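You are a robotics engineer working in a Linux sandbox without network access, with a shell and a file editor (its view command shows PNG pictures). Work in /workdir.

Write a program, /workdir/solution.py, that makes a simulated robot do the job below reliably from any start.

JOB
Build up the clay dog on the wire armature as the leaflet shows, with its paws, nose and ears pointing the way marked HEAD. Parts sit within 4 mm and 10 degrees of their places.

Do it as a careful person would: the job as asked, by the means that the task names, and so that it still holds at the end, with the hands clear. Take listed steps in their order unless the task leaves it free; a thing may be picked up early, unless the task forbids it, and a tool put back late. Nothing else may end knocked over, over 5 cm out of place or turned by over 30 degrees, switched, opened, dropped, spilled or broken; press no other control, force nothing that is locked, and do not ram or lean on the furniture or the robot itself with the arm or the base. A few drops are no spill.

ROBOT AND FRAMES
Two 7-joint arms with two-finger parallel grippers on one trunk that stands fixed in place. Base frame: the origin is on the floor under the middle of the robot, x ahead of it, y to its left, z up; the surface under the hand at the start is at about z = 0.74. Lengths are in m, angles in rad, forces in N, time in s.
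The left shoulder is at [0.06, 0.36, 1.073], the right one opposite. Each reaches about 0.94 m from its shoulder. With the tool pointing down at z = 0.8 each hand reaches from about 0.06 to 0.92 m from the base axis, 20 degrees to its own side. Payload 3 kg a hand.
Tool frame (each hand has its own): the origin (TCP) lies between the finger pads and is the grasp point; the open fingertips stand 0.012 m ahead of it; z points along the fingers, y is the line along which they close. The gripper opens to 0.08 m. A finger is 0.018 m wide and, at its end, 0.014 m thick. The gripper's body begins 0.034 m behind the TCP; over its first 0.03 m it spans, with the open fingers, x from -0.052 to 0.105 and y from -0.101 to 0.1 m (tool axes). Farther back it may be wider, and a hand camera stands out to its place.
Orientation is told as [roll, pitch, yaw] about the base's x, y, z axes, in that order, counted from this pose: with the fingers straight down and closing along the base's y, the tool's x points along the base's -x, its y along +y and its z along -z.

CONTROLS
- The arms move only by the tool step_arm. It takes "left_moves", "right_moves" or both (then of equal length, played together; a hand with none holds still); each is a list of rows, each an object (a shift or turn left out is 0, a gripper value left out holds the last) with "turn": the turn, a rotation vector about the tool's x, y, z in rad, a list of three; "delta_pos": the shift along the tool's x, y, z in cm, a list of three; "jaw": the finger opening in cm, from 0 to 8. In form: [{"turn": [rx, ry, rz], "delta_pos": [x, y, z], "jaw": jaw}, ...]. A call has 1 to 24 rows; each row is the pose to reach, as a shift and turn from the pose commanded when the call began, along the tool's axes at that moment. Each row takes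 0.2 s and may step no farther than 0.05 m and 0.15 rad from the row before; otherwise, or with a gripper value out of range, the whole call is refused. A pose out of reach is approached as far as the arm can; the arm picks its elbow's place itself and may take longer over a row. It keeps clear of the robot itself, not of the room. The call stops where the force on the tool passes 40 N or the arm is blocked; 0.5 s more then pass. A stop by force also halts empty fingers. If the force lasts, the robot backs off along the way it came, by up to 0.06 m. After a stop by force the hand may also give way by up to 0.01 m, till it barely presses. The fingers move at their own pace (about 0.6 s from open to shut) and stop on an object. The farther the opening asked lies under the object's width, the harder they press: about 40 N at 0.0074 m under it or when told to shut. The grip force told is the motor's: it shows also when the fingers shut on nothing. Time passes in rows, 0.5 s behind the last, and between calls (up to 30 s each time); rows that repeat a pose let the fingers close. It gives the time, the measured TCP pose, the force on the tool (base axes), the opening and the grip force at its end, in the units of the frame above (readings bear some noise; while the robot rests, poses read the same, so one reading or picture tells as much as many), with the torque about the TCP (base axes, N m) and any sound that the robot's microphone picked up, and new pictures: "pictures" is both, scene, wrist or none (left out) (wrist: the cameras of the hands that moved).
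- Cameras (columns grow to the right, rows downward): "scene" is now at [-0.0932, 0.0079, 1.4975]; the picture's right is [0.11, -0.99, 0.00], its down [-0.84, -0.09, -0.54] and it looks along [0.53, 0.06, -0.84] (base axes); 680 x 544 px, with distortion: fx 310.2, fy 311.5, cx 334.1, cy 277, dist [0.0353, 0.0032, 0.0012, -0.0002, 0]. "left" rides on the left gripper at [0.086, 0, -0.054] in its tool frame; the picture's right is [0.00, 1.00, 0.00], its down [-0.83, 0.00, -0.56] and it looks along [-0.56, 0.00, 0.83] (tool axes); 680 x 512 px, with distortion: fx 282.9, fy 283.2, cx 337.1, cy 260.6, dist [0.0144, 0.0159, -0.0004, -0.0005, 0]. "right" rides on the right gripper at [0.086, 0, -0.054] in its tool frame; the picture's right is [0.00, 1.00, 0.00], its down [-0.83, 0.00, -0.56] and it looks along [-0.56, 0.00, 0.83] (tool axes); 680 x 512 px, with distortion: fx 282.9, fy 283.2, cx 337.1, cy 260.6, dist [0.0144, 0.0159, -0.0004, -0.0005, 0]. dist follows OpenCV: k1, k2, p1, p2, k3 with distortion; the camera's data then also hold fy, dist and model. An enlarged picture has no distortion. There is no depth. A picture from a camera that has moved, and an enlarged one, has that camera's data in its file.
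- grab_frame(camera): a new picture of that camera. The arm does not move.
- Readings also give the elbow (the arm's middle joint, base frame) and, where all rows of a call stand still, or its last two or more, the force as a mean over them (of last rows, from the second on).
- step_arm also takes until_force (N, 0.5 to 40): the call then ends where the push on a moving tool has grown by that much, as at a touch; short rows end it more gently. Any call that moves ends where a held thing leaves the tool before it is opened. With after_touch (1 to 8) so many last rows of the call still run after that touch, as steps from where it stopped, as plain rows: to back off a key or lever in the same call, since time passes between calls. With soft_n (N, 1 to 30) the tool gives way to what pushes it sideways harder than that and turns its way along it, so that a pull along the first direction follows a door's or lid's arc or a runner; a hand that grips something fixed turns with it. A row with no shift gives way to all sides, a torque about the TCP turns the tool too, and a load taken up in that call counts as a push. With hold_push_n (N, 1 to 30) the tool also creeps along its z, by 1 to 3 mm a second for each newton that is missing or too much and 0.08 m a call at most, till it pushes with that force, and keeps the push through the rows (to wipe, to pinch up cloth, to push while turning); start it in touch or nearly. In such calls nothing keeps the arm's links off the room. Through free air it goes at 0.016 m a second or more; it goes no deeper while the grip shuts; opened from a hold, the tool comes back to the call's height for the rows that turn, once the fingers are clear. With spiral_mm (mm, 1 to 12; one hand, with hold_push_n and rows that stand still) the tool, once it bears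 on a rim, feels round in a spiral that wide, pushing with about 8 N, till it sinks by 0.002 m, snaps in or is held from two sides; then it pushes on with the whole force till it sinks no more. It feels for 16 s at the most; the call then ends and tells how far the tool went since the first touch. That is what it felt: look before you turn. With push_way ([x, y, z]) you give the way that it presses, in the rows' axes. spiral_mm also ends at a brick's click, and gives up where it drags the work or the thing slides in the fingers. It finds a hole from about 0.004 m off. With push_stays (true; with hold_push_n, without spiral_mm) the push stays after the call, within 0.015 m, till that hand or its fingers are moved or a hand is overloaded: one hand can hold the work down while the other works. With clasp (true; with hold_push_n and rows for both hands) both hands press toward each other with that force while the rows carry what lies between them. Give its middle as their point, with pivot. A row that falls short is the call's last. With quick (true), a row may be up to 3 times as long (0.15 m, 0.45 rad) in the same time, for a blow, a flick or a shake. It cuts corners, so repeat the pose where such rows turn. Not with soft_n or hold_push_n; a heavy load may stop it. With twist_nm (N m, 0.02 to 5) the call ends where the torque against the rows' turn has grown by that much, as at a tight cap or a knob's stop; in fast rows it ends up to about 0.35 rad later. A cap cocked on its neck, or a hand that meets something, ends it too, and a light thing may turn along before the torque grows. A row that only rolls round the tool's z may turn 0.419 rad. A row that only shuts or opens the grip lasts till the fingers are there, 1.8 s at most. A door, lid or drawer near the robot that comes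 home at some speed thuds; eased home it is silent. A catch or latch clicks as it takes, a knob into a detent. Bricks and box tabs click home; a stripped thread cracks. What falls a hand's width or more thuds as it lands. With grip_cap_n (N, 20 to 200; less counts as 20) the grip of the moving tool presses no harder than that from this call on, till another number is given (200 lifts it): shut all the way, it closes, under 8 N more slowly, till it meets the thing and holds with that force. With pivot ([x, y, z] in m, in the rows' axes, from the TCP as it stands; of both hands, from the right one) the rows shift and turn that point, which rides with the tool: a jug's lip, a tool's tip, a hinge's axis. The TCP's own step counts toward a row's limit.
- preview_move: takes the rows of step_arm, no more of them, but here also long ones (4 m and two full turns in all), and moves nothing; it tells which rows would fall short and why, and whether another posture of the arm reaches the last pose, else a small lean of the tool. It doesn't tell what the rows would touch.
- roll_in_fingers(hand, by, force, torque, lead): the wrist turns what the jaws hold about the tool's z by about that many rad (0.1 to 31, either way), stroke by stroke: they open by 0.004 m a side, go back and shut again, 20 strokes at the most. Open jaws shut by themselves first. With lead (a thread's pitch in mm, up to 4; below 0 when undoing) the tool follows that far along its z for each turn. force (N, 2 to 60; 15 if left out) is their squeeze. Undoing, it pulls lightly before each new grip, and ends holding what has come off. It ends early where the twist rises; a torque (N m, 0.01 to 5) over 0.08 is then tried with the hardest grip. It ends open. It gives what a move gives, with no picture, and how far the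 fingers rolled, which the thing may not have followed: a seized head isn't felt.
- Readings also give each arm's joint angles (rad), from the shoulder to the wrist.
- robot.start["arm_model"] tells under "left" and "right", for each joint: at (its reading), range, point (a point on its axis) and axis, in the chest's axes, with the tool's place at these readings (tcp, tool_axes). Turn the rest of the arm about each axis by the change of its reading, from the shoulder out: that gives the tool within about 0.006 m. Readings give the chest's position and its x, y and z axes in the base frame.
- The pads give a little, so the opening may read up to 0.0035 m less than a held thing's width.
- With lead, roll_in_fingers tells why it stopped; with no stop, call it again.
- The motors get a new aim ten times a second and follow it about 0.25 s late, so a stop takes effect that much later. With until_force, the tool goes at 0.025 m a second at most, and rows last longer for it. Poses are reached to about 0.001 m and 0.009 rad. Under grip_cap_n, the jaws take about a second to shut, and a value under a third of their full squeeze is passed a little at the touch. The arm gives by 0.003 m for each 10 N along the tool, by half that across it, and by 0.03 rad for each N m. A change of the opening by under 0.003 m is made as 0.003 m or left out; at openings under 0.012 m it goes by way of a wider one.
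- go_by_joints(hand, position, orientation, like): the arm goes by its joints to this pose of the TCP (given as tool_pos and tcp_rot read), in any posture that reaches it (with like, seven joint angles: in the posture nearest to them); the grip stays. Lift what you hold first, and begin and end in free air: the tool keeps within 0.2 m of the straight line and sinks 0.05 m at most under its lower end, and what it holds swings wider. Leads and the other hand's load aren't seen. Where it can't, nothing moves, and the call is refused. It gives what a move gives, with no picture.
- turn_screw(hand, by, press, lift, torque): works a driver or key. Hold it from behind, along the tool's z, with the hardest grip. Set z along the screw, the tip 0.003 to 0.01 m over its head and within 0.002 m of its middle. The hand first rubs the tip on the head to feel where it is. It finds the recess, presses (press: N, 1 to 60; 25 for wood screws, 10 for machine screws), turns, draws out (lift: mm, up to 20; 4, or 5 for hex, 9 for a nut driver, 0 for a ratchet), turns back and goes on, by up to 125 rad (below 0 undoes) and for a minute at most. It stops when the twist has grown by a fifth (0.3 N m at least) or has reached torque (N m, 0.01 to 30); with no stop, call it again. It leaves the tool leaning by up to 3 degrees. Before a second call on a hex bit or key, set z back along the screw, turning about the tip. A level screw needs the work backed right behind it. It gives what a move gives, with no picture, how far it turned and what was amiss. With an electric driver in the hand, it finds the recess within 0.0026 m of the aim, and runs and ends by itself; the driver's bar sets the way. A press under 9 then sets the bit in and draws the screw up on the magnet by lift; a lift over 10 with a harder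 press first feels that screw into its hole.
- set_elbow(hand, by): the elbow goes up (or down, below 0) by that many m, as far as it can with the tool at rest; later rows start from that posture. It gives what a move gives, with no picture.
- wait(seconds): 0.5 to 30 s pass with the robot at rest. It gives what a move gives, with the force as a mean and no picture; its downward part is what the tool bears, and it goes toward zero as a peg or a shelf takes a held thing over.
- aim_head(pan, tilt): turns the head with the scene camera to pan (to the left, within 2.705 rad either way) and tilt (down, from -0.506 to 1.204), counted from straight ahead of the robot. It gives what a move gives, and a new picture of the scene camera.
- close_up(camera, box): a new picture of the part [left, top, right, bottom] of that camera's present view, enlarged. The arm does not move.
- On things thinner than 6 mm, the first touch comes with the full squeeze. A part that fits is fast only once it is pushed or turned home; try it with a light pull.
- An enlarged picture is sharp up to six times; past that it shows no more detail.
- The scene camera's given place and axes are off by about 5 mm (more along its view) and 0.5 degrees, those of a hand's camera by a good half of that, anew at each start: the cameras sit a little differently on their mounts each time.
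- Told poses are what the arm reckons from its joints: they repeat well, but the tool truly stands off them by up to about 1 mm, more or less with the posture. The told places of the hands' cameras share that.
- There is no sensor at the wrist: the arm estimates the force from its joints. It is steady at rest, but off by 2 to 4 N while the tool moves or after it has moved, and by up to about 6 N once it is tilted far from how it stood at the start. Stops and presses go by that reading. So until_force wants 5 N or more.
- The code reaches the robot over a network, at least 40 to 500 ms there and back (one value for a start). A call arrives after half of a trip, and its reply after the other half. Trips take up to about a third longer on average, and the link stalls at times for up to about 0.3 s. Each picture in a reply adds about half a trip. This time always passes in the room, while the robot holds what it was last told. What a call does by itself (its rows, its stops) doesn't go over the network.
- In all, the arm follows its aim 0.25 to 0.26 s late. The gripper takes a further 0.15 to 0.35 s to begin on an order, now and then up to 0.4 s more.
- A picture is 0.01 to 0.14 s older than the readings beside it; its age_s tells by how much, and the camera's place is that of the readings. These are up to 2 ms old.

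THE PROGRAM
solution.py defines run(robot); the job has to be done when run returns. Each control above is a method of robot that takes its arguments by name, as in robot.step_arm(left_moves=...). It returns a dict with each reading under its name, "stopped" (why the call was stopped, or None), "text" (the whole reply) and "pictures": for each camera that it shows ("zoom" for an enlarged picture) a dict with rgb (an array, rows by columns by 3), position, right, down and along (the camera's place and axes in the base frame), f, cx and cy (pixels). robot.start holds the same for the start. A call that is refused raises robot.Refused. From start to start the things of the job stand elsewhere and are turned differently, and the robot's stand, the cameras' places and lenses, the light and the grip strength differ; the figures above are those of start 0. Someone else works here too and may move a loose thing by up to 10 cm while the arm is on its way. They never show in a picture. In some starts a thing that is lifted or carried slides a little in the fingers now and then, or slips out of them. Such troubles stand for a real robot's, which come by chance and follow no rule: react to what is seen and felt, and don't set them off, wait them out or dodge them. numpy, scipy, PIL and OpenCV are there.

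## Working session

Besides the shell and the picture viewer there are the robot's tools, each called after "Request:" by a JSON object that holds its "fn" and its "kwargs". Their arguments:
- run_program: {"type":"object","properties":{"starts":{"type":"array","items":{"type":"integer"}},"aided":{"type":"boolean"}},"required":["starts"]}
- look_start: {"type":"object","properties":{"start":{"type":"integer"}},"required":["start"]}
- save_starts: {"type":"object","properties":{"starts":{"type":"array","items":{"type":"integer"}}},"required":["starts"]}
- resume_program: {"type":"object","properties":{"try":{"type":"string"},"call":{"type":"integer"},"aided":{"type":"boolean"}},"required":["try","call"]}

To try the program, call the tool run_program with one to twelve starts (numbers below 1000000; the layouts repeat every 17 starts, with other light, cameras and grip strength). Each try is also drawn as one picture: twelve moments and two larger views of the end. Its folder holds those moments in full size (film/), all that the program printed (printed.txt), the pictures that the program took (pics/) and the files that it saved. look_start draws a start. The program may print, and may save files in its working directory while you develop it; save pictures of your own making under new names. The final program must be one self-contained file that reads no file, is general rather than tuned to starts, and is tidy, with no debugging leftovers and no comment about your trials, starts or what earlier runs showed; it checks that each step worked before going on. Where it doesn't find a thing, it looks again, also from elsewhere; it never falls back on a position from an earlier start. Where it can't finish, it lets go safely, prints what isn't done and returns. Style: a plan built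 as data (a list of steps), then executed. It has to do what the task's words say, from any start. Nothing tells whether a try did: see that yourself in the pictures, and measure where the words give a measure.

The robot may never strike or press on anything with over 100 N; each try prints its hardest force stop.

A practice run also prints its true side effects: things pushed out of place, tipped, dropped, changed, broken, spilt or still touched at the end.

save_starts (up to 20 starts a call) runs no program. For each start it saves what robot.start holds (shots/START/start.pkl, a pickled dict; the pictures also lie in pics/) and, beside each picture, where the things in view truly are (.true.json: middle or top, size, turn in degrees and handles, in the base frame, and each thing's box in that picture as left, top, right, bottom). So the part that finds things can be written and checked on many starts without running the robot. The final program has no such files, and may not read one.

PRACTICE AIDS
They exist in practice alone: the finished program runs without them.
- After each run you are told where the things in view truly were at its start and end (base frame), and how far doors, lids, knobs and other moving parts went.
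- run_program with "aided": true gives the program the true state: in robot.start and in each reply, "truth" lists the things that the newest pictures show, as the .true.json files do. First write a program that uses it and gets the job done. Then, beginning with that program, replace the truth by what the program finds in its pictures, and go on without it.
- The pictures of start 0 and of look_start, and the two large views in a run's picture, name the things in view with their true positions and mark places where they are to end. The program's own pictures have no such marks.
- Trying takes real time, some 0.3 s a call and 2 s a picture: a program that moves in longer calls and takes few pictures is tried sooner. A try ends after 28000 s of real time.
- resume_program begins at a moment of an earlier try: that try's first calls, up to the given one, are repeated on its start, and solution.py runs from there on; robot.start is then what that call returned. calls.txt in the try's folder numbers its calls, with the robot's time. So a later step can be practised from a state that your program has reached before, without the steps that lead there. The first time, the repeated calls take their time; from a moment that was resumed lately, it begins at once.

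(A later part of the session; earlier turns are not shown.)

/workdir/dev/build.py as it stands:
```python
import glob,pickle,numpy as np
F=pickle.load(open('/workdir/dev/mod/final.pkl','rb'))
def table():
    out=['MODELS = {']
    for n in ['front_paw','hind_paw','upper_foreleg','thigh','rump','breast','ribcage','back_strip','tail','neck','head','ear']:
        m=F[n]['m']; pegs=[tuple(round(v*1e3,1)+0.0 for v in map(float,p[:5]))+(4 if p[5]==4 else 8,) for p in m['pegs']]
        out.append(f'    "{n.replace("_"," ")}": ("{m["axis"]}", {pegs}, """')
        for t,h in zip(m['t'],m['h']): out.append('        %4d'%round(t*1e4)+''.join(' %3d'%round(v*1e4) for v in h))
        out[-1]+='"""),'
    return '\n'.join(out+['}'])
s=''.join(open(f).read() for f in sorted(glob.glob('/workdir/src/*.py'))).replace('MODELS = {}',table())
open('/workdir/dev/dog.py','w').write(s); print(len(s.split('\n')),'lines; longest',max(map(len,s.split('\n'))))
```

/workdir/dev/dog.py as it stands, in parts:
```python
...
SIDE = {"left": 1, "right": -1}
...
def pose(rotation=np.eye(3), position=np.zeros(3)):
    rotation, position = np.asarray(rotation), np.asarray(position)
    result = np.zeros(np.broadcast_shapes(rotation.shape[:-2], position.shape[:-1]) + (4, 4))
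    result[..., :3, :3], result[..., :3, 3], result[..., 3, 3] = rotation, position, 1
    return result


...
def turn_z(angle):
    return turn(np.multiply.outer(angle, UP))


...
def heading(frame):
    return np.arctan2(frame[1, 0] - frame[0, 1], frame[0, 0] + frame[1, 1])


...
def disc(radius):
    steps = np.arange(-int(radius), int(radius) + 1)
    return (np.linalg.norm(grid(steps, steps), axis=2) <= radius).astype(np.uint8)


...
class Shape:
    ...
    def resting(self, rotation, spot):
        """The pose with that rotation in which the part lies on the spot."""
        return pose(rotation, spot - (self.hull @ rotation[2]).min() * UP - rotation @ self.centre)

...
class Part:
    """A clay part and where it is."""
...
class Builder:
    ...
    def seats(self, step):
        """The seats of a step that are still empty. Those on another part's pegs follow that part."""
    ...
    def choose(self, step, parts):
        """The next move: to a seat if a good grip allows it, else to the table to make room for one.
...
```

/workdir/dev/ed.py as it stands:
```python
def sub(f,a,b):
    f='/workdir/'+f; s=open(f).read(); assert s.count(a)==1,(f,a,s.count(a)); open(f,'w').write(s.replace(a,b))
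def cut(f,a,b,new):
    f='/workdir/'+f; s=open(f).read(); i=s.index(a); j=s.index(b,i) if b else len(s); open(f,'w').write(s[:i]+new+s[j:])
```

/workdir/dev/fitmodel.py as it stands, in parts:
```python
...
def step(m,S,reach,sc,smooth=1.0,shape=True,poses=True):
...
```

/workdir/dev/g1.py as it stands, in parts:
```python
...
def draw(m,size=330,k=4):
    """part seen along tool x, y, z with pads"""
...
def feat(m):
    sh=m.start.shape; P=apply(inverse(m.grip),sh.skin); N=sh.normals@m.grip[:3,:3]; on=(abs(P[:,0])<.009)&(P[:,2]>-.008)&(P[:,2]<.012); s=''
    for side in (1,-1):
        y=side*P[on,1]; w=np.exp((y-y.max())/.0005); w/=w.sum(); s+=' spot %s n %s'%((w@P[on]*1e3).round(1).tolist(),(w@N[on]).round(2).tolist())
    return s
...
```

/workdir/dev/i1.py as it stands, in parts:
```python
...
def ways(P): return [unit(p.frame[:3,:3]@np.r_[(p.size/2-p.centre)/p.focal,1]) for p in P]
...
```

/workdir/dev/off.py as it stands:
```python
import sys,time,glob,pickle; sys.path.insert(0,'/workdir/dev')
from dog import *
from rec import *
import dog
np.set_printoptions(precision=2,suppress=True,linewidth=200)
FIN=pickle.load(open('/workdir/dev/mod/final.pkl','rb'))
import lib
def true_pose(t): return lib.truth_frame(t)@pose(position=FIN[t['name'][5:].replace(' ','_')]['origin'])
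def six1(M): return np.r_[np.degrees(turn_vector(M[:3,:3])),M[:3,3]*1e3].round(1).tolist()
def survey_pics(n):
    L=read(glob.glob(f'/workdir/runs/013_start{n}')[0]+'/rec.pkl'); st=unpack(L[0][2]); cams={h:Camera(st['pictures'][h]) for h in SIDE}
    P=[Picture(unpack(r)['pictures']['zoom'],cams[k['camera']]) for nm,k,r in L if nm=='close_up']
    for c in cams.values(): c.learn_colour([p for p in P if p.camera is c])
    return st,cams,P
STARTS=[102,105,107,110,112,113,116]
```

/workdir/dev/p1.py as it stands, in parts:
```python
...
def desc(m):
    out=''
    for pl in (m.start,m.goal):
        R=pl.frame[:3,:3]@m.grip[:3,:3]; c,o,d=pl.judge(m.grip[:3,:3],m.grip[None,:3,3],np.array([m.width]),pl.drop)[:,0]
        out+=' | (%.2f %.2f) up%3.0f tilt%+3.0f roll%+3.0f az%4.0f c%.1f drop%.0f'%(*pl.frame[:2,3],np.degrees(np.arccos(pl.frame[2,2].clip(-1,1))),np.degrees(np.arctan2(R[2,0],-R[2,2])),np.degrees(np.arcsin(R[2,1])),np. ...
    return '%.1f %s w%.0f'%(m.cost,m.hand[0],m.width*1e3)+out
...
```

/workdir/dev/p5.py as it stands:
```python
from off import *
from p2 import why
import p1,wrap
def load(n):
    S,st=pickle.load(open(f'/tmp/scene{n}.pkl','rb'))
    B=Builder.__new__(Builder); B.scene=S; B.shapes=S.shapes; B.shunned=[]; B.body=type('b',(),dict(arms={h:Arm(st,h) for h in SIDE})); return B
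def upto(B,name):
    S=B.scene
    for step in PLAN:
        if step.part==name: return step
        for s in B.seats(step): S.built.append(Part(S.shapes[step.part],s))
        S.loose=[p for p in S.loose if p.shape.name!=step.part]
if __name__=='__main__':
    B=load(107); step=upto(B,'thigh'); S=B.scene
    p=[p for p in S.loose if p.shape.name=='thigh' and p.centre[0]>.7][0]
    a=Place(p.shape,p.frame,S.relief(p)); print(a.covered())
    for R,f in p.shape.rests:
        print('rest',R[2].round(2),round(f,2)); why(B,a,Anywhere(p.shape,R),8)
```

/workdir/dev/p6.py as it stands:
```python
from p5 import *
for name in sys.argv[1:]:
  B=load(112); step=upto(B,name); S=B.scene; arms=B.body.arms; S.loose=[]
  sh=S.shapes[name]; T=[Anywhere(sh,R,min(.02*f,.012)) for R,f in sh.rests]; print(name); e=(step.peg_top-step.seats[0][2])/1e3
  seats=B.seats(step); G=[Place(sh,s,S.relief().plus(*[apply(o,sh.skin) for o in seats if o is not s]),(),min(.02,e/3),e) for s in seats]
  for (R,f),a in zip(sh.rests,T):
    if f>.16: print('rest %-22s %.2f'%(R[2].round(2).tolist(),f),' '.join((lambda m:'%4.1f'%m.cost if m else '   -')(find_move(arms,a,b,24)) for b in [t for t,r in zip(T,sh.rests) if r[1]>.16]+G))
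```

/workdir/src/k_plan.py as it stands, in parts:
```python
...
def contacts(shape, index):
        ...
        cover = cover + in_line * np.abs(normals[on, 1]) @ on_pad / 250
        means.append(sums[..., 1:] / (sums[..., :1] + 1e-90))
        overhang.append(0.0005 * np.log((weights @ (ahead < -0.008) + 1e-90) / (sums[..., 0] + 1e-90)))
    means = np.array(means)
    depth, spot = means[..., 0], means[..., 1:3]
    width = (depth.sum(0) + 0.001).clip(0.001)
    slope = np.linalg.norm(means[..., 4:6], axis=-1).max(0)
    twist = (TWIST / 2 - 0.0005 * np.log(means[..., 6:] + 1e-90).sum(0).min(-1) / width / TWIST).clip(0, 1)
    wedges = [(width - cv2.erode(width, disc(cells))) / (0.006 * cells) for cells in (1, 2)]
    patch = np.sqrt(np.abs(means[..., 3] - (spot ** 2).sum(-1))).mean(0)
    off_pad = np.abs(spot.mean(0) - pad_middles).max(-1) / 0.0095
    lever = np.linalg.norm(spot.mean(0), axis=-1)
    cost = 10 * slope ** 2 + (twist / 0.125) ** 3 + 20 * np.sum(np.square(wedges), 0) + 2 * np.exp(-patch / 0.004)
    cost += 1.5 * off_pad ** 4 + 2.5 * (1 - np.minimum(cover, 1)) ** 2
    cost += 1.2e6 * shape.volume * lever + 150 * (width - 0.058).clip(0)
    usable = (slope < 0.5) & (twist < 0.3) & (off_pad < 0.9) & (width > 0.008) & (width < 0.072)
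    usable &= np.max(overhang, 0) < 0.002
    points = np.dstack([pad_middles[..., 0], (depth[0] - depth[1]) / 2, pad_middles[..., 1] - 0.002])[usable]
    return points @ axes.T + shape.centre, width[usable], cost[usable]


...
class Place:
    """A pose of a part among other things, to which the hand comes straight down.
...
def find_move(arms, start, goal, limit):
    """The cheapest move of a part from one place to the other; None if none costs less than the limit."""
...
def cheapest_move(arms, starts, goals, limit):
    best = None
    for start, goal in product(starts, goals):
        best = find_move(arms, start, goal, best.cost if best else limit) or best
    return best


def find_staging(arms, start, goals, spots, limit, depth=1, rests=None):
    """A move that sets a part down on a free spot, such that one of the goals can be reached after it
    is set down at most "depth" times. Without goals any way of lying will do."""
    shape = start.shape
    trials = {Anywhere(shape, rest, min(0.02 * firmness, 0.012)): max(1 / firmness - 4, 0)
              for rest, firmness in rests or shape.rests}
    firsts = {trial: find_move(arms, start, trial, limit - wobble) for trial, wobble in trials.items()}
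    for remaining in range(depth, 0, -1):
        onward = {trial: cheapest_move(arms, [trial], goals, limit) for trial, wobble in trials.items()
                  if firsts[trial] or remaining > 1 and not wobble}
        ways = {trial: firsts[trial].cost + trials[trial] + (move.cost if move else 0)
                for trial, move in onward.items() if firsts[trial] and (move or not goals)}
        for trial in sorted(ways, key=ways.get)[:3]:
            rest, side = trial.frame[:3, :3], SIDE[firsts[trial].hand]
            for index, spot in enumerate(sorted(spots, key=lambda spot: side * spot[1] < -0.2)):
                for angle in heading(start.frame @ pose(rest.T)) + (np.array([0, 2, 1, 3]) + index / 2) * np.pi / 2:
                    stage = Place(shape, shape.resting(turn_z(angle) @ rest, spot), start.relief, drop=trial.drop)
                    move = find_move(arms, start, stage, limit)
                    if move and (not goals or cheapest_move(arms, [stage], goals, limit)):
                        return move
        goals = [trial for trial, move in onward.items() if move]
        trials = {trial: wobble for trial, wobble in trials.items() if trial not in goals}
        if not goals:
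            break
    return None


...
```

```bash
cd /workdir/dev; export OMP_NUM_THREADS=1 OPENBLAS_NUM_THREADS=1; cat > p7.py <<'E'
from p5 import *
from g1 import draw,feat
B=load(int(sys.argv[1])); step=upto(B,sys.argv[2]); S=B.scene; ims=[]
for k in range(int(sys.argv[3])):
    m=B.choose(step,[p for p in S.loose if p.shape.name==step.part]); print(wrap.desc(m)[:150],feat(m),flush=True); ims.append(draw(m,250,3))
    S.loose=[p for p in S.loose if p.frame is not m.start.frame]; (S.built if m.goal.entry else S.loose).append(Part(m.goal.shape,m.goal.frame))
    if not B.seats(step): break
cv2.imwrite('/workdir/v/a.png',np.vstack(ims))
E
python3 p7.py 107 thigh 3
```

```text
8.0 l w40 | (0.416 -0.202) up 82 tilt+52 roll -3 az-174 c0.0 drop0 | (0.536 0.032) up  0 tilt-30 roll +0 az   7 c0.0 drop0  spot [-5.0, 19.6, 9.1] n [0.08, 0.94, -0.17] spot [-3.2, -19.6, 6.1] n [0.15, -0.93, 0.13]
8.2 r w34 | (0.761 -0.146) up180 tilt-30 roll +0 az -11 c0.0 drop0 | (0.584 -0.185) up180 tilt-30 roll +0 az 169 c0.0 drop0  spot [1.7, 16.6, 5.5] n [0.06, 0.91, -0.14] spot [5.1, -16.6, 10.6] n [-0.03, -0.88, -0.4]
7.8 r w16 | (0.584 -0.185) up180 tilt+45 roll -0 az  79 c0.0 drop0 | (0.584 -0.209) up 90 tilt-45 roll+11 az  90 c0.8 drop3  spot [2.8, 7.3, 10.2] n [-0.06, 0.96, -0.23] spot [1.7, -7.3, 10.0] n [-0.03, -0.96, -0.23]
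```

View /workdir/v/a.png

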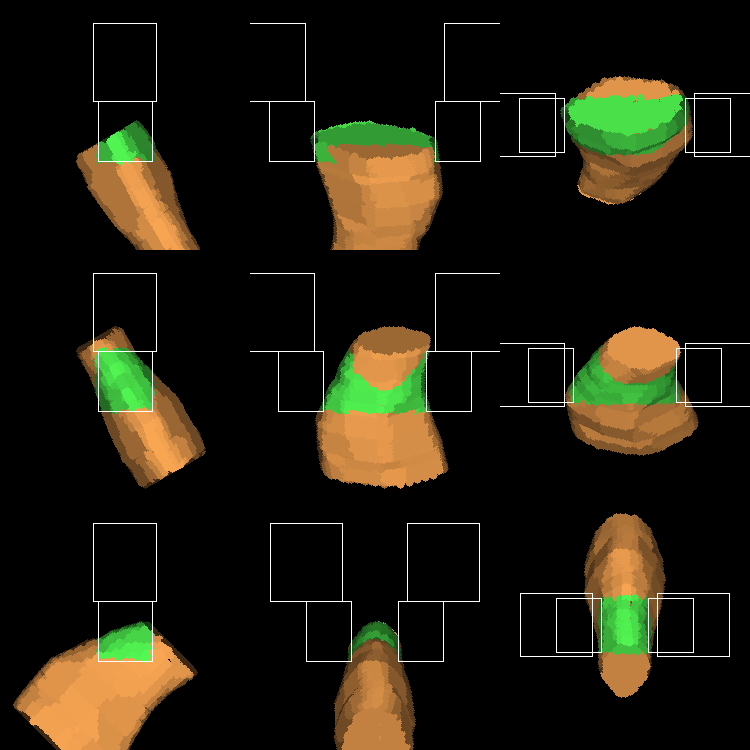

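```bash
cd /workdir/dev; export OMP_NUM_THREADS=1 OPENBLAS_NUM_THREADS=1; python3 - <<'E'
from ed import *
K='src/k_plan.py'
sub(K,'''    wedges = [(width - cv2.erode(width, disc(cells))) / (0.006 * cells) for cells in (1, 2)]
''','''    near, far = ((width - cv2.erode(width, disc(cells))) / (0.006 * cells) for cells in (1, 2))
    wedge = np.maximum(near, np.linalg.norm(means[..., 4:6].mean(0), axis=-1))
''')
sub(K,'''    cost = 10 * slope ** 2 + (twist / 0.125) ** 3 + 20 * np.sum(np.square(wedges), 0) + 2 * np.exp(-patch / 0.004)
''','''    cost = 10 * slope ** 2 + (twist / 0.125) ** 3 + np.minimum((wedge / 0.16) ** 3, 30 * wedge) + 15 * far ** 2
''')
sub(K,'    cost += 1.5 * off_pad ** 4 +','    cost += 2 * np.exp(-patch / 0.004) + 1.5 * off_pad ** 4 +')
cut(K,'''        for trial in sorted(ways, key=ways.get)[:3]:''','''        goals = [trial for''','''        for trial in sorted(ways, key=ways.get)[:3]:
            move = best_spot(arms, firsts[trial], onward[trial], goals, spots, limit)
            if move:
                return move
''')
sub(K,'def find_staging(','''def best_spot(arms, first, onward, goals, spots, limit):
    """Where and which way round to set a part down, for a move like the first one and one to a goal."""
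    start, rest, shape = first.start, first.goal.frame[:3, :3], first.start.shape
    best, least = None, np.inf
    for index, spot in enumerate(sorted(spots, key=lambda spot: SIDE[first.hand] * spot[1] < -0.2)):
        for angle in heading(start.frame @ pose(rest.T)) + (np.array([0, 2, 1, 3]) + index / 2) * np.pi / 2:
            stage = Place(shape, shape.resting(turn_z(angle) @ rest, spot), start.relief, drop=first.goal.drop)
            move = find_move(arms, start, stage, min(limit, first.cost + least))
            excess = move.cost - first.cost if move else np.inf
            if move and goals:
                second = cheapest_move(arms, [stage], goals, min(limit, onward.cost + least - excess))
                excess += second.cost - onward.cost if second else np.inf
            if excess < least:
                best, least = move, excess
            if least < 1.5 + 0.5 * index:
                return best
    return best


def find_staging(''')
E
python3 build.py; python3 p7.py 107 thigh 3; python3 p6.py ear neck
```

```text
1833 lines; longest 161
8.4 l w40 | (0.416 -0.202) up 82 tilt+52 roll -3 az-174 c0.0 drop0 | (0.536 0.032) up  0 tilt-30 roll +0 az   7 c0.0 drop0  spot [-5.0, 19.6, 9.1] n [0.08, 0.94, -0.17] spot [-3.2, -19.6, 6.1] n [0.15, -0.93, 0.13]
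9.0 l w37 | (0.761 -0.146) up180 tilt-30 roll +0 az -11 c0.0 drop0 | (0.590 -0.181) up180 tilt-30 roll +0 az-101 c0.0 drop0  spot [6.8, 18.2, 9.8] n [-0.16, 0.93, -0.25] spot [6.7, -18.2, 9.1] n [-0.11, -0.95, -0.13]
4.8 r w24 | (0.590 -0.181) up180 tilt-30 roll -0 az 161 c0.0 drop0 | (0.609 -0.196) up 90 tilt+60 roll+11 az -30 c0.5 drop2  spot [-2.9, 11.6, 7.8] n [0.02, 0.96, -0.1] spot [-2.7, -11.6, 8.2] n [0.0, -0.96, -0.04]
ear
rest [-0.9, -0.23, -0.37]   0.79  1.3    -    -    -    -    -    -
rest [-0.47, -0.84, -0.27]  0.79    -  1.4    -    -    -    -  6.4
rest [0.0, 0.0, 1.0]        0.57    -    -  1.2    -    -  1.6  1.3
rest [0.5, -0.86, -0.09]    0.51    -    -    -  1.8    -    - 21.0
rest [0.5, 0.86, -0.13]     0.79    -    -    -    -  1.6    -    -
neck
rest [-0.75, -0.66, 0.05]   0.28  2.8  4.2  6.0    -    -  4.7
rest [0.0, 0.0, 1.0]        0.68  4.2  0.7  6.7  6.2  6.8  0.8
rest [0.25, -0.96, -0.12]   0.79  6.0  6.7  1.9    -  7.5  5.7
rest [0.19, 0.98, -0.1]     0.79    -  6.1    -  2.0  4.6  5.5
rest [0.97, 0.0, -0.26]     0.61    -  6.7  7.8  4.6  0.6  3.7
```

View /workdir/v/a.png

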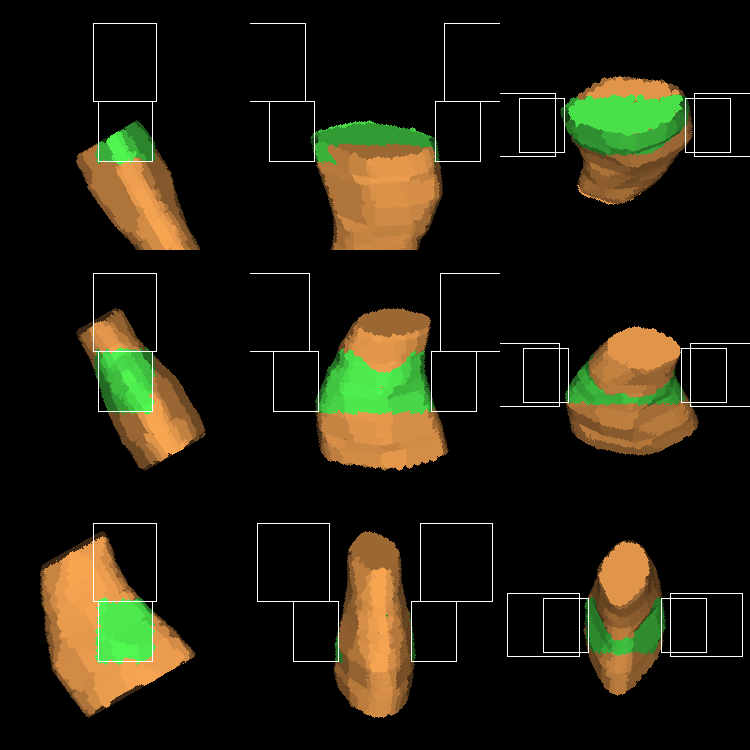

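Request:
{"fn": "run_program", "kwargs": {"starts": [136,137,140,141,144,147,148], "aided": true}}

```text
start 136: the program ran to its end; ended at 2968 s after 1705 calls; force stops 0; side effects: none; picture: runs/016_start136/film.png
truly, at the start (base frame, m): clay front paw middle [0.402, 0.099, 0.766], turned -36.0 degrees; clay front paw middle [0.385, 0.021, 0.766], turned 137.0 degrees; clay hind paw middle [0.294, -0.269, 0.767], turned -129.0 degrees; clay hind paw middle [0.299, -0.046, 0.767], turned -149.0 degrees; clay upper foreleg middle [0.6, 0.303, 0.776], turned 58.0 degrees; clay upper foreleg middle [0.515, 0.216, 0.776], turned -105.0 degrees; clay thigh middle [0.461, -0.399, 0.765], turned 131.0 degrees; clay thigh middle [0.485, -0.209, 0.777], turned -52.0 degrees; clay breast middle [0.587, 0.206, 0.788], turned -90.0 degrees; clay rump middle [0.619, -0.065, 0.771], turned -86.0 degrees; clay ribcage middle [0.406, -0.115, 0.764], turned -5.0 degrees; clay back strip middle [0.584, -0.363, 0.76], turned 112.0 degrees; clay neck middle [0.589, 0.425, 0.755], turned -170.0 degrees; clay tail middle [0.585, -0.25, 0.782], turned -23.0 degrees; clay head middle [0.391, 0.247, 0.766], turned -159.0 degrees; clay ear middle [0.525, 0.382, 0.755], turned -165.0 degrees
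truly, at the end (base frame, m): clay front paw middle [0.486, 0.059, 0.794], turned -88.0 degrees; clay hind paw middle [0.485, -0.069, 0.795], turned -87.0 degrees; clay hind paw middle [0.514, -0.069, 0.795], turned -87.0 degrees; clay upper foreleg middle [0.486, 0.053, 0.844], turned -89.0 degrees; clay upper foreleg middle [0.515, 0.053, 0.844], turned -91.0 degrees; clay thigh middle [0.515, -0.065, 0.847], turned -91.0 degrees; clay thigh middle [0.485, -0.065, 0.847], turned -91.0 degrees; clay breast middle [0.5, 0.06, 0.904], turned -91.0 degrees; clay rump middle [0.5, -0.069, 0.903], turned -90.0 degrees; clay ribcage middle [0.5, -0.006, 0.895], turned -89.0 degrees; clay back strip middle [0.5, -0.015, 0.928], turned -89.0 degrees; clay neck middle [0.501, 0.069, 0.95], turned -93.0 degrees; clay tail middle [0.499, -0.084, 0.95], turned -94.0 degrees; clay head middle [0.503, 0.093, 0.983], turned -93.0 degrees; clay ear middle [0.513, 0.071, 1.008], turned -88.0 degrees; clay ear middle [0.491, 0.072, 1.008], turned -89.0 degrees
853 Trying again, as the rump slipped.
1154 Trying again, as the back strip sits badly in the fingers.
1704 The dog is built.
calls 1705 sim 2968 cpu 199 real 2230 rss 426

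start 137: the program ran to its end; ended at 2877 s after 1699 calls; force stops 0; side effects: none; picture: runs/016_start137/film.png
truly, at the start (base frame, m): clay front paw middle [0.303, 0.361, 0.766], turned -6.0 degrees; clay front paw middle [0.368, 0.061, 0.766], turned 87.0 degrees; clay hind paw middle [0.606, -0.345, 0.779], turned 128.0 degrees; clay hind paw middle [0.557, -0.411, 0.767], turned 89.0 degrees; clay upper foreleg middle [0.615, -0.006, 0.764], turned 75.0 degrees; clay upper foreleg middle [0.501, 0.414, 0.75], turned 33.0 degrees; clay thigh middle [0.659, -0.248, 0.765], turned 81.0 degrees; clay thigh middle [0.422, -0.426, 0.765], turned -86.0 degrees; clay breast middle [0.617, 0.119, 0.776], turned -123.0 degrees; clay rump middle [0.564, -0.197, 0.783], turned -118.0 degrees; clay ribcage middle [0.357, -0.066, 0.773], turned -116.0 degrees; clay back strip middle [0.649, -0.099, 0.748], turned -114.0 degrees; clay neck middle [0.665, 0.267, 0.77], turned -171.0 degrees; clay tail middle [0.28, -0.21, 0.77], turned -152.0 degrees; clay head middle [0.413, 0.407, 0.759], turned -1.0 degrees; clay ear middle [0.3, 0.197, 0.755], turned 73.0 degrees
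truly, at the end (base frame, m): clay front paw middle [0.486, 0.06, 0.794], turned -88.0 degrees; clay hind paw middle [0.513, -0.068, 0.795], turned -84.0 degrees; clay hind paw middle [0.485, -0.067, 0.795], turned -87.0 degrees; clay upper foreleg middle [0.485, 0.054, 0.844], turned -91.0 degrees; clay upper foreleg middle [0.515, 0.054, 0.844], turned -89.0 degrees; clay thigh middle [0.485, -0.064, 0.847], turned -91.0 degrees; clay thigh middle [0.515, -0.064, 0.847], turned -91.0 degrees; clay breast middle [0.499, 0.06, 0.904], turned -90.0 degrees; clay rump middle [0.5, -0.068, 0.903], turned -91.0 degrees; clay ribcage middle [0.5, -0.006, 0.895], turned -91.0 degrees; clay back strip middle [0.499, -0.014, 0.928], turned -90.0 degrees; clay neck middle [0.5, 0.069, 0.95], turned -90.0 degrees; clay tail middle [0.5, -0.083, 0.95], turned -89.0 degrees; clay head middle [0.498, 0.093, 0.983], turned -85.0 degrees; clay ear middle [0.49, 0.072, 1.008], turned -82.0 degrees; clay ear middle [0.51, 0.073, 1.008], turned -87.0 degrees
1698 The dog is built.
calls 1699 sim 2877 cpu 184 real 2243 rss 401

start 140: the program ran to its end; ended at 4162 s after 2114 calls; force stops 0; side effects: none; picture: runs/016_start140/film.png
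truly, at the start (base frame, m): clay front paw middle [0.363, 0.006, 0.766], turned -87.0 degrees; clay front paw middle [0.314, 0.028, 0.766], turned 81.0 degrees; clay hind paw middle [0.671, -0.043, 0.767], turned -92.0 degrees; clay hind paw middle [0.632, -0.088, 0.767], turned -71.0 degrees; clay upper foreleg middle [0.618, -0.014, 0.764], turned -13.0 degrees; clay upper foreleg middle [0.506, 0.423, 0.764], turned -117.0 degrees; clay thigh middle [0.488, -0.3, 0.777], turned 56.0 degrees; clay thigh middle [0.367, -0.075, 0.765], turned 161.0 degrees; clay breast middle [0.351, 0.091, 0.776], turned -169.0 degrees; clay rump middle [0.632, -0.271, 0.783], turned 7.0 degrees; clay ribcage middle [0.35, -0.297, 0.773], turned 114.0 degrees; clay back strip middle [0.656, -0.345, 0.76], turned 161.0 degrees; clay neck middle [0.642, 0.223, 0.77], turned -151.0 degrees; clay tail middle [0.548, -0.278, 0.782], turned -9.0 degrees; clay head middle [0.624, 0.336, 0.768], turned 41.0 degrees; clay ear middle [0.424, 0.373, 0.767], turned -157.0 degrees
truly, at the end (base frame, m): clay front paw middle [0.485, 0.058, 0.794], turned -88.0 degrees; clay hind paw middle [0.485, -0.069, 0.795], turned -87.0 degrees; clay hind paw middle [0.514, -0.068, 0.795], turned -88.0 degrees; clay upper foreleg middle [0.486, 0.053, 0.844], turned -90.0 degrees; clay upper foreleg middle [0.515, 0.054, 0.844], turned -92.0 degrees; clay thigh middle [0.486, -0.065, 0.847], turned -90.0 degrees; clay thigh middle [0.515, -0.065, 0.847], turned -92.0 degrees; clay breast middle [0.5, 0.06, 0.904], turned -92.0 degrees; clay rump middle [0.5, -0.068, 0.903], turned -89.0 degrees; clay ribcage middle [0.5, -0.006, 0.895], turned -90.0 degrees; clay back strip middle [0.501,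 -0.015, 0.928], turned -90.0 degrees; clay neck middle [0.501, 0.068, 0.95], turned -93.0 degrees; clay tail middle [0.5, -0.083, 0.95], turned -90.0 degrees; clay head middle [0.503, 0.091, 0.983], turned -92.0 degrees; clay ear middle [0.492, 0.07, 1.008], turned -91.0 degrees; clay ear middle [0.677, 0.17, 0.755], turned -147.0 degrees
1024 Trying again, as the fingers missed the ribcage.
1231 Trying again, as the back strip sits badly in the fingers.
1294 Trying again, as the back strip sits badly in the fingers.
1402 Trying again, as the back strip sits badly in the fingers.
1761 Trying again, as no grip was found on the ear.
1777 Trying again, as no grip was found on the ear.
1793 Trying again, as no grip was found on the ear.
1809 Trying again, as no grip was found on the ear.
1825 Trying again, as no grip was found on the ear.
1841 Trying again, as no grip was found on the ear.
1857 Trying again, as no grip was found on the ear.
1873 Trying again, as no grip was found on the ear.
1889 Trying again, as no grip was found on the ear.
1905 Trying again, as no grip was found on the ear.
1921 Trying again, as no grip was found on the ear.
1937 Trying again, as no grip was found on the ear.
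1953 Trying again, as no grip was found on the ear.
1969 Trying again, as no grip was found on the ear.
1985 Trying again, as no grip was found on the ear.
2001 Trying again, as no grip was found on the ear.
2017 Trying again, as no grip was found on the ear.
2033 Trying again, as no grip was found on the ear.
2049 Trying again, as no grip was found on the ear.
2065 Trying again, as no grip was found on the ear.
2081 Trying again, as no grip was found on the ear.
2097 Trying again, as no grip was found on the ear.
2113 Trying again, as no grip was found on the ear.
2113 Stopped, as the ear could not be put on. Not done: ear.
calls 2114 sim 4162 cpu 1075 real 3726 rss 417

start 141: the program ran to its end; ended at 3357 s after 1802 calls; force stops 0; side effects: none; picture: runs/016_start141/film.png
truly, at the start (base frame, m): clay front paw middle [0.696, 0.171, 0.766], turned 130.0 degrees; clay front paw middle [0.351, 0.305, 0.766], turned 171.0 degrees; clay hind paw middle [0.368, -0.078, 0.767], turned -47.0 degrees; clay hind paw middle [0.36, -0.266, 0.749], turned 97.0 degrees; clay upper foreleg middle [0.635, 0.422, 0.776], turned -158.0 degrees; clay upper foreleg middle [0.565, 0.51, 0.764], turned -51.0 degrees; clay thigh middle [0.76, -0.149, 0.765], turned 80.0 degrees; clay thigh middle [0.392, -0.208, 0.75], turned 94.0 degrees; clay breast middle [0.346, 0.135, 0.776], turned -39.0 degrees; clay rump middle [0.408, 0.039, 0.771], turned 72.0 degrees; clay ribcage middle [0.484, -0.306, 0.773], turned 3.0 degrees; clay back strip middle [0.678, -0.303, 0.76], turned 171.0 degrees; clay neck middle [0.387, 0.398, 0.77], turned -171.0 degrees; clay tail middle [0.364, -0.127, 0.77], turned 20.0 degrees; clay head middle [0.416, 0.515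, 0.759], turned 43.0 degrees; clay ear middle [0.614, 0.464, 0.767], turned -129.0 degrees
truly, at the end (base frame, m): clay front paw middle [0.535, 0.16, 0.794], turned -87.0 degrees; clay front paw middle [0.565, 0.159, 0.794], turned -90.0 degrees; clay hind paw middle [0.564, 0.032, 0.795], turned -89.0 degrees; clay hind paw middle [0.535, 0.031, 0.795], turned -88.0 degrees; clay upper foreleg middle [0.564, 0.153, 0.844], turned -89.0 degrees; clay upper foreleg middle [0.536, 0.154, 0.844], turned -89.0 degrees; clay thigh middle [0.564, 0.036, 0.847], turned -90.0 degrees; clay thigh middle [0.535, 0.035, 0.847], turned -90.0 degrees; clay breast middle [0.55, 0.16, 0.904], turned -89.0 degrees; clay rump middle [0.549, 0.032, 0.903], turned -89.0 degrees; clay ribcage middle [0.55, 0.094, 0.895], turned -90.0 degrees; clay back strip middle [0.55, 0.085, 0.928], turned -89.0 degrees; clay neck middle [0.55, 0.168, 0.95], turned -88.0 degrees; clay tail middle [0.55, 0.017, 0.95], turned -89.0 degrees; clay head middle [0.548, 0.191, 0.983], turned -87.0 degrees; clay ear middle [0.539, 0.17, 1.008], turned -86.0 degrees
1190 Trying again, as the ribcage is no longer where it was.
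1397 Trying again, as the back strip sits badly in the fingers.
1801 The dog is built.
calls 1802 sim 3357 cpu 201 real 2375 rss 386

start 144: the program ran to its end; ended at 3059 s after 1693 calls; force stops 0; side effects: none; picture: runs/016_start144/film.png
truly, at the start (base frame, m): clay front paw middle [0.34, 0.003, 0.766], turned 171.0 degrees; clay front paw middle [0.306, 0.392, 0.766], turned 12.0 degrees; clay hind paw middle [0.483, -0.386, 0.767], turned 167.0 degrees; clay hind paw middle [0.405, -0.235, 0.779], turned -109.0 degrees; clay upper foreleg middle [0.637, 0.248, 0.764], turned -14.0 degrees; clay upper foreleg middle [0.639, 0.331, 0.764], turned -131.0 degrees; clay thigh middle [0.55, -0.349, 0.765], turned 163.0 degrees; clay thigh middle [0.592, -0.166, 0.777], turned 100.0 degrees; clay breast middle [0.36, 0.119, 0.776], turned 15.0 degrees; clay rump middle [0.677, -0.175, 0.771], turned -12.0 degrees; clay ribcage middle [0.375, -0.073, 0.773], turned -159.0 degrees; clay back strip middle [0.629, -0.081, 0.754], turned 49.0 degrees; clay neck middle [0.45, 0.226, 0.782], turned -149.0 degrees; clay tail middle [0.627, -0.241, 0.77], turned -91.0 degrees; clay head middle [0.482, 0.473, 0.754], turned -24.0 degrees; clay ear middle [0.383, 0.47, 0.755], turned -71.0 degrees
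truly, at the end (base frame, m): clay front paw middle [0.486, 0.11, 0.794], turned -91.0 degrees; clay hind paw middle [0.485, -0.017, 0.795], turned -89.0 degrees; clay hind paw middle [0.515, -0.018, 0.795], turned -89.0 degrees; clay upper foreleg middle [0.485, 0.104, 0.844], turned -89.0 degrees; clay upper foreleg middle [0.514, 0.104, 0.844], turned -91.0 degrees; clay thigh middle [0.485, -0.015, 0.847], turned -91.0 degrees; clay breast middle [0.501, 0.109, 0.904], turned -90.0 degrees; clay rump middle [0.5, -0.019, 0.903], turned -88.0 degrees; clay ribcage middle [0.5, 0.044, 0.895], turned -89.0 degrees; clay back strip middle [0.501, 0.036, 0.928], turned -89.0 degrees; clay neck middle [0.501, 0.118, 0.95], turned -90.0 degrees; clay tail middle [0.502, -0.034, 0.95], turned -88.0 degrees; clay head middle [0.574, -0.289, 0.766], turned -167.0 degrees; clay ear middle [0.383, 0.47, 0.755], turned -71.0 degrees; clay ear middle [0.28, 0.21, 0.755], turned 100.0 degrees
1692 Stopped, as the head could not be put on. Not done: head, ear.
calls 1693 sim 3059 cpu 203 real 2218 rss 418

start 147: the program ran to its end; ended at 3005 s after 1715 calls; force stops 0; side effects: none; picture: runs/016_start147/film.png
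truly, at the start (base frame, m): clay front paw middle [0.496, -0.09, 0.766], turned 165.0 degrees; clay front paw middle [0.482, 0.051, 0.766], turned 37.0 degrees; clay hind paw middle [0.446, -0.105, 0.767], turned -78.0 degrees; clay hind paw middle [0.493, -0.262, 0.779], turned 68.0 degrees; clay upper foreleg middle [0.744, 0.257, 0.776], turned 140.0 degrees; clay upper foreleg middle [0.493, 0.198, 0.764], turned -26.0 degrees; clay thigh middle [0.638, -0.358, 0.751], turned -1.0 degrees; clay thigh middle [0.538, 0.021, 0.765], turned 2.0 degrees; clay breast middle [0.765, 0.164, 0.776], turned -27.0 degrees; clay rump middle [0.52, -0.392, 0.771], turned -159.0 degrees; clay ribcage middle [0.753, -0.083, 0.773], turned -102.0 degrees; clay back strip middle [0.656, -0.319, 0.76], turned -81.0 degrees; clay neck middle [0.675, 0.469, 0.776], turned 109.0 degrees; clay tail middle [0.478, -0.013, 0.77], turned -58.0 degrees; clay head middle [0.626, 0.264, 0.771], turned -179.0 degrees; clay ear middle [0.608, 0.443, 0.767], turned 144.0 degrees
truly, at the end (base frame, m): clay front paw middle [0.636, 0.109, 0.794], turned -89.0 degrees; clay front paw middle [0.664, 0.109, 0.794], turned -89.0 degrees; clay hind paw middle [0.663, -0.018, 0.795], turned -86.0 degrees; clay hind paw middle [0.636, -0.019, 0.795], turned -89.0 degrees; clay upper foreleg middle [0.636, 0.103, 0.844], turned -89.0 degrees; clay upper foreleg middle [0.664, 0.104, 0.844], turned -87.0 degrees; clay thigh middle [0.665, -0.015, 0.847], turned -88.0 degrees; clay thigh middle [0.635, -0.015, 0.847], turned -89.0 degrees; clay breast middle [0.65, 0.11, 0.904], turned -89.0 degrees; clay rump middle [0.649, -0.018, 0.903], turned -90.0 degrees; clay ribcage middle [0.65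, 0.044, 0.895], turned -88.0 degrees; clay back strip middle [0.651, 0.036, 0.928], turned -88.0 degrees; clay neck middle [0.649, 0.119, 0.95], turned -89.0 degrees; clay tail middle [0.649, -0.033, 0.95], turned -91.0 degrees; clay head middle [0.648, 0.142, 0.983], turned -89.0 degrees; clay ear middle [0.638, 0.121, 1.008], turned -86.0 degrees
1217 Trying again, as the back strip sits badly in the fingers.
1714 The dog is built.
calls 1715 sim 3005 cpu 195 real 2229 rss 396

start 148: the program ran to its end; ended at 2952 s after 1815 calls; force stops 0; side effects: none; picture: runs/016_start148/film.png
truly, at the start (base frame, m): clay front paw middle [0.432, 0.091, 0.766], turned 142.0 degrees; clay front paw middle [0.408, 0.185, 0.766], turned -13.0 degrees; clay hind paw middle [0.513, -0.139, 0.767], turned -164.0 degrees; clay hind paw middle [0.398, -0.18, 0.767], turned 155.0 degrees; clay upper foreleg middle [0.519, 0.369, 0.776], turned 173.0 degrees; clay upper foreleg middle [0.587, 0.175, 0.776], turned 126.0 degrees; clay thigh middle [0.489, -0.41, 0.765], turned -89.0 degrees; clay thigh middle [0.715, -0.022, 0.765], turned 83.0 degrees; clay breast middle [0.452, -0.057, 0.776], turned -141.0 degrees; clay rump middle [0.764, -0.171, 0.771], turned 30.0 degrees; clay ribcage middle [0.573, -0.319, 0.785], turned -126.0 degrees; clay back strip middle [0.697, -0.316, 0.76], turned -74.0 degrees; clay neck middle [0.381, 0.35, 0.755], turned 75.0 degrees; clay tail middle [0.643, -0.418, 0.77], turned -24.0 degrees; clay head middle [0.724, 0.278, 0.769], turned -39.0 degrees; clay ear middle [0.52, 0.138, 0.755], turned 110.0 degrees
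truly, at the end (base frame, m): clay front paw middle [0.586, 0.059, 0.794], turned -91.0 degrees; clay front paw middle [0.614, 0.059, 0.794], turned -90.0 degrees; clay hind paw middle [0.615, -0.069, 0.795], turned -85.0 degrees; clay hind paw middle [0.586, -0.068, 0.795], turned -87.0 degrees; clay upper foreleg middle [0.586, 0.054, 0.844], turned -90.0 degrees; clay upper foreleg middle [0.615, 0.053, 0.844], turned -90.0 degrees; clay thigh middle [0.615, -0.065, 0.847], turned -91.0 degrees; clay thigh middle [0.585, -0.065, 0.847], turned -91.0 degrees; clay breast middle [0.6, 0.06, 0.904], turned -89.0 degrees; clay rump middle [0.599, -0.069, 0.903], turned -91.0 degrees; clay ribcage middle [0.6, -0.006, 0.895], turned -90.0 degrees; clay back strip middle [0.6, -0.015, 0.928], turned -90.0 degrees; clay neck middle [0.601, 0.068, 0.95], turned -89.0 degrees; clay tail middle [0.599, -0.084, 0.95], turned -90.0 degrees; clay head middle [0.6, 0.092, 0.983], turned -87.0 degrees; clay ear middle [0.591, 0.071, 1.008], turned -82.0 degrees
1058 Trying again, as the back strip is not seen in the fingers.
1120 Trying again, as the back strip is not seen in the fingers.
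1182 Trying again, as the back strip is not seen in the fingers.
1244 Trying again, as the back strip is not seen in the fingers.
1306 Trying again, as the back strip is not seen in the fingers.
1368 Trying again, as the back strip is not seen in the fingers.
1814 The dog is built.
calls 1815 sim 2952 cpu 166 real 2219 rss 389
```

```bash
cd /workdir/runs; sed -n '10p;40p;70p;100p' /tmp/mon.txt; grep -E "head" 016_start144/log.txt | grep -v ATTEMPT | cut -c1-200 | head -14; echo; grep -A3 -E "move back strip" 016_start1{36,37,40,41,47}/log.txt -h | grep -E "move|grasp|measure" | cut -c1-190;  grep -A3 -E "move back strip" 016_start148/log.txt -h | grep -E "move|grasp|measure" | cut -c1-190 | sed -n '1,3p;16,21p'
```

```text
11:57:32 1856 2128 29 2.51
12:12:34 1933 2051 29 1.04
12:27:35 2121 1863 29 0.88
12:42:37 660 3323 5 0.61
1168 2002s c114 move head stage 4.7 l w38 | (0.490 0.449) up 95 tilt+20 roll-11 az   4 c0.0 drop0 | (0.334 -0.018) up 61 tilt +1 roll+17 az -85 c0.0 drop0
1187 2049s c114 measure head left [-0.6, 0.4, 1.1, 1.2, -0.9, -0.6] 0.87
1212 2092s c143 move head stage 3.9 r w30 | (0.344 -0.022) up 95 tilt+14 roll -6 az  76 c0.0 drop0 | (0.552 -0.266) up 95 tilt+11 roll -6 az  30 c0.0 drop0
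1231 2155s c143 measure head right [-4.7, 1.9, -0.4, -1.3, -3.5, 0.8] 0.76
1256 2201s c149 move head stage 3.8 r w38 | (0.553 -0.265) up 95 tilt -5 roll+11 az  50 c0.0 drop0 | (0.552 -0.266) up 61 tilt+14 roll-17 az  51 c0.0 drop0
1277 2246s c149 measure head right [-0.7, 1.9, -0.1, -1.0, -0.1, 0.3] 0.81
1302 2290s c155 move head stage 3.8 r w38 | (0.556 -0.276) up 95 tilt -5 roll+11 az  49 c0.0 drop0 | (0.552 -0.266) up 61 tilt+14 roll-17 az  50 c0.0 drop0
1322 2333s c155 measure head right [0.3, 1.2, -0.2, -0.5, 0.4, 0.1] 0.8
1347 2377s c161 move head stage 3.8 r w38 | (0.555 -0.276) up 95 tilt -5 roll+11 az  48 c0.0 drop0 | (0.552 -0.266) up 61 tilt+14 roll-17 az  49 c0.0 drop0
1367 2421s c162 measure head right [-0.8, 1.3, -0.1, -0.2, -0.7, -0.1] 0.8
1393 2465s c167 move head stage 3.8 r w38 | (0.556 -0.275) up 94 tilt -5 roll+11 az  48 c0.0 drop0 | (0.552 -0.266) up 61 tilt+14 roll-17 az  49 c0.0 drop0
1413 2509s c168 measure head right [-0.3, 1.8, -0.2, -0.5, -1.3, -0.0] 0.8
1438 2553s c172 move head stage 3.8 r w38 | (0.556 -0.276) up 95 tilt -5 roll+11 az  46 c0.0 drop0 | (0.553 -0.265) up 61 tilt+14 roll-17 az  47 c0.0 drop0
1458 2594s c172 measure head right [-0.7, 0.9, 0.1, -0.0, -0.5, -0.2] 0.8

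1107 1922s c135 move back strip seat 1.4 r w27 | (0.583 -0.364) up  1 tilt +0 roll -1 az -68 c0.0 drop0 | (0.500 -0.015) up  0 tilt +0 roll +0 az  91 c0.0 drop0
1115 1940s c135 grasp 27.0 25.7 [0.2, 0.1, -0.5, -0.9, 0.1, 0.4]
1127 1959s c135 measure back strip right [-1.1, -2.7, 179.4, -0.4, -0.2, -1.0] 0.71
1170 2036s c139 move back strip seat 3.9 r w27 | (0.582 -0.364) up  1 tilt+30 roll -1 az -69 c0.0 drop0 | (0.500 -0.015) up  0 tilt+30 roll +0 az  91 c0.0 drop0
1177 2054s c139 grasp 27.1 25.7 [0.2, 0.0, -0.2, 0.0, -0.4, -0.1]
1189 2074s c140 measure back strip right [0.3, 0.2, 0.3, 0.3, 0.2, -1.2] 0.87
1074 1826s c143 move back strip stage 13.9 r w27 | (0.649 -0.099) up  1 tilt+30 roll -1 az-106 c0.0 drop0 | (0.495 -0.430) up  0 tilt+30 roll +0 az -61 c0.0 drop0
1082 1854s c143 grasp 26.6 24.7 [-0.0, -0.3, -0.0, 0.1, -0.3, -0.1]
1094 1873s c144 measure back strip right [-1.2, 3.1, 3.8, 1.1, 1.5, -1.9] 0.8
1119 1919s c145 move back strip seat 2.5 r w27 | (0.495 -0.430) up  1 tilt +0 roll -1 az 112 c0.0 drop0 | (0.500 -0.014) up  0 tilt +0 roll +0 az  89 c0.0 drop0
1127 1937s c145 grasp 27.0 26.0 [0.2, -0.3, -0.3, -0.3, -0.4, 0.2]
1139 1956s c146 measure back strip right [1.5, 0.5, -0.5, -0.0, -0.0, 0.3] 0.55
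1184 2032s c154 move back strip seat 1.2 r w27 | (0.656 -0.345) up  3 tilt +0 roll +3 az -19 c0.0 drop0 | (0.500 -0.015) up  0 tilt +0 roll +0 az  90 c0.0 drop0
1192 2051s c154 grasp 27.0 25.9 [-0.1, 0.2, -0.4, -0.6, 0.3, 0.7]
1204 2071s c154 measure back strip right [-1.1, 3.5, 179.3, -0.4, -0.6, -0.0] 0.76
1247 2144s c160 move back strip seat 5.2 r w27 | (0.655 -0.345) up  2 tilt +0 roll +2 az -20 c0.0 drop0 | (0.500 -0.015) up  0 tilt +0 roll +0 az  90 c0.0 drop0
1254 2164s c160 grasp 27.0 25.9 [0.2, 0.2, 0.3, -0.3, -0.0, -0.1]
1266 2184s c161 measure back strip right [1.2, -1.7, -179.9, 0.0, -0.4, -1.4] 0.77
1310 2256s c168 move back strip stage 1.9 r w27 | (0.655 -0.346) up  2 tilt -0 roll -2 az 160 c0.0 drop0 | (0.350 0.070) up  0 tilt -0 roll +0 az-155 c0.0 drop0
1317 2274s c168 grasp 27.0 25.9 [0.1, 0.0, -0.5, 0.3, 0.1, -0.0]
1329 2294s c168 measure back strip right [-3.4, -0.0, -0.8, -0.1, -0.5, -0.4] 0.76
1354 2337s c170 move back strip seat 1.7 r w27 | (0.350 0.070) up  1 tilt +0 roll +1 az  25 c0.0 drop0 | (0.500 -0.015) up  0 tilt +0 roll +0 az  90 c0.0 drop0
1362 2355s c170 grasp 27.0 25.9 [-0.2, -0.0, 0.1, 0.6, 0.1, -0.3]
1374 2374s c171 measure back strip right [-1.0, 0.5, 179.6, 0.8, -0.4, -0.5] 0.73
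1418 2446s c173 move back strip seat 2.8 l w27 | (0.352 0.069) up  0 tilt -0 roll +0 az-155 c0.0 drop0 | (0.500 -0.015) up  0 tilt +0 roll +0 az -90 c0.0 drop0
1426 2462s c173 grasp 27.0 25.9 [-0.3, -0.1, -0.3, 0.6, -0.4, -0.4]
1438 2482s c174 measure back strip left [0.8, -0.0, -0.4, -0.3, 0.0, -1.1] 0.93
1351 2536s c179 move back strip seat 1.3 r w27 | (0.677 -0.303) up  5 tilt +0 roll +5 az  -9 c0.0 drop0 | (0.549 0.086) up  0 tilt +0 roll +0 az  90 c0.0 drop0
1358 2555s c179 grasp 27.0 25.9 [-0.1, -0.1, 0.2, 0.3, 0.6, -0.2]
1370 2576s c180 measure back strip right [-1.0, 4.7, 179.4, 0.9, -0.8, -0.0] 0.66
1413 2653s c182 move back strip seat 3.6 r w26 | (0.678 -0.303) up  5 tilt+30 roll +5 az  -9 c0.0 drop0 | (0.549 0.086) up  0 tilt+30 roll +0 az  90 c0.2 drop1
1420 2672s c182 grasp 26.5 25.9 [-0.1, -0.0, 0.2, 0.0, -0.6, -0.3]
1432 2693s c183 measure back strip right [-4.7, -0.0, -0.1, 0.6, -0.7, -0.4] 0.76
1171 2065s c153 move back strip seat 1.1 r w27 | (0.658 -0.319) up  0 tilt +0 roll +0 az 102 c0.0 drop0 | (0.650 0.037) up  0 tilt +0 roll +0 az  92 c0.0 drop0
1178 2081s c153 grasp 27.0 26.0 [-0.1, 0.0, -0.1, -0.2, 0.7, -0.2]
1190 2103s c154 measure back strip right [-0.9, -4.3, 179.1, 0.5, -0.2, -0.7] 0.61
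1233 2172s c157 move back strip seat 3.4 r w27 | (0.658 -0.321) up  0 tilt-30 roll +0 az 102 c0.0 drop0 | (0.650 0.037) up  0 tilt-30 roll +0 az  92 c0.0 drop0
1240 2187s c157 grasp 27.2 26.0 [-0.1, -0.1, 0.3, 0.9, 0.1, 0.1]
1252 2208s c157 measure back strip right [-0.2, 0.0, -1.4, 1.4, -0.3, 0.4] 0.86
1012 1648s c122 move back strip seat 1.1 r w27 | (0.697 -0.316) up  0 tilt +0 roll +0 az 106 c0.0 drop0 | (0.600 -0.014) up  0 tilt +0 roll +0 az  90 c0.0 drop0
1019 1662s c123 grasp 27.0 25.8 [-0.3, -0.1, -0.0, -0.6, 0.1, 0.7]
1031 1682s c123 measure back strip right [-1.0, -0.6, 179.8, 0.0, -0.4, -0.2] 0.48
1322 2149s c137 move back strip seat 1.1 r w27 | (0.695 -0.315) up  0 tilt +0 roll -0 az 106 c0.0 drop0 | (0.600 -0.014) up  0 tilt +0 roll +0 az  90 c0.0 drop0
1329 2163s c137 grasp 27.0 25.8 [0.0, -0.4, -0.1, -0.8, -0.5, 0.2]
1341 2182s c138 measure back strip right [-0.3, 0.5, -0.2, 0.0, -0.3, -0.7] 0.49
1384 2249s c140 move back strip seat 1.1 r w27 | (0.695 -0.316) up  0 tilt +0 roll -0 az 106 c0.0 drop0 | (0.600 -0.014) up  0 tilt +0 roll +0 az  90 c0.0 drop0
1391 2264s c140 grasp 27.0 25.8 [0.2, 0.3, 0.1, 0.7, 0.0, -0.5]
1403 2283s c141 measure back strip right [0.2, -0.2, -0.2, 1.5, -0.2, -1.2] 0.51
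```

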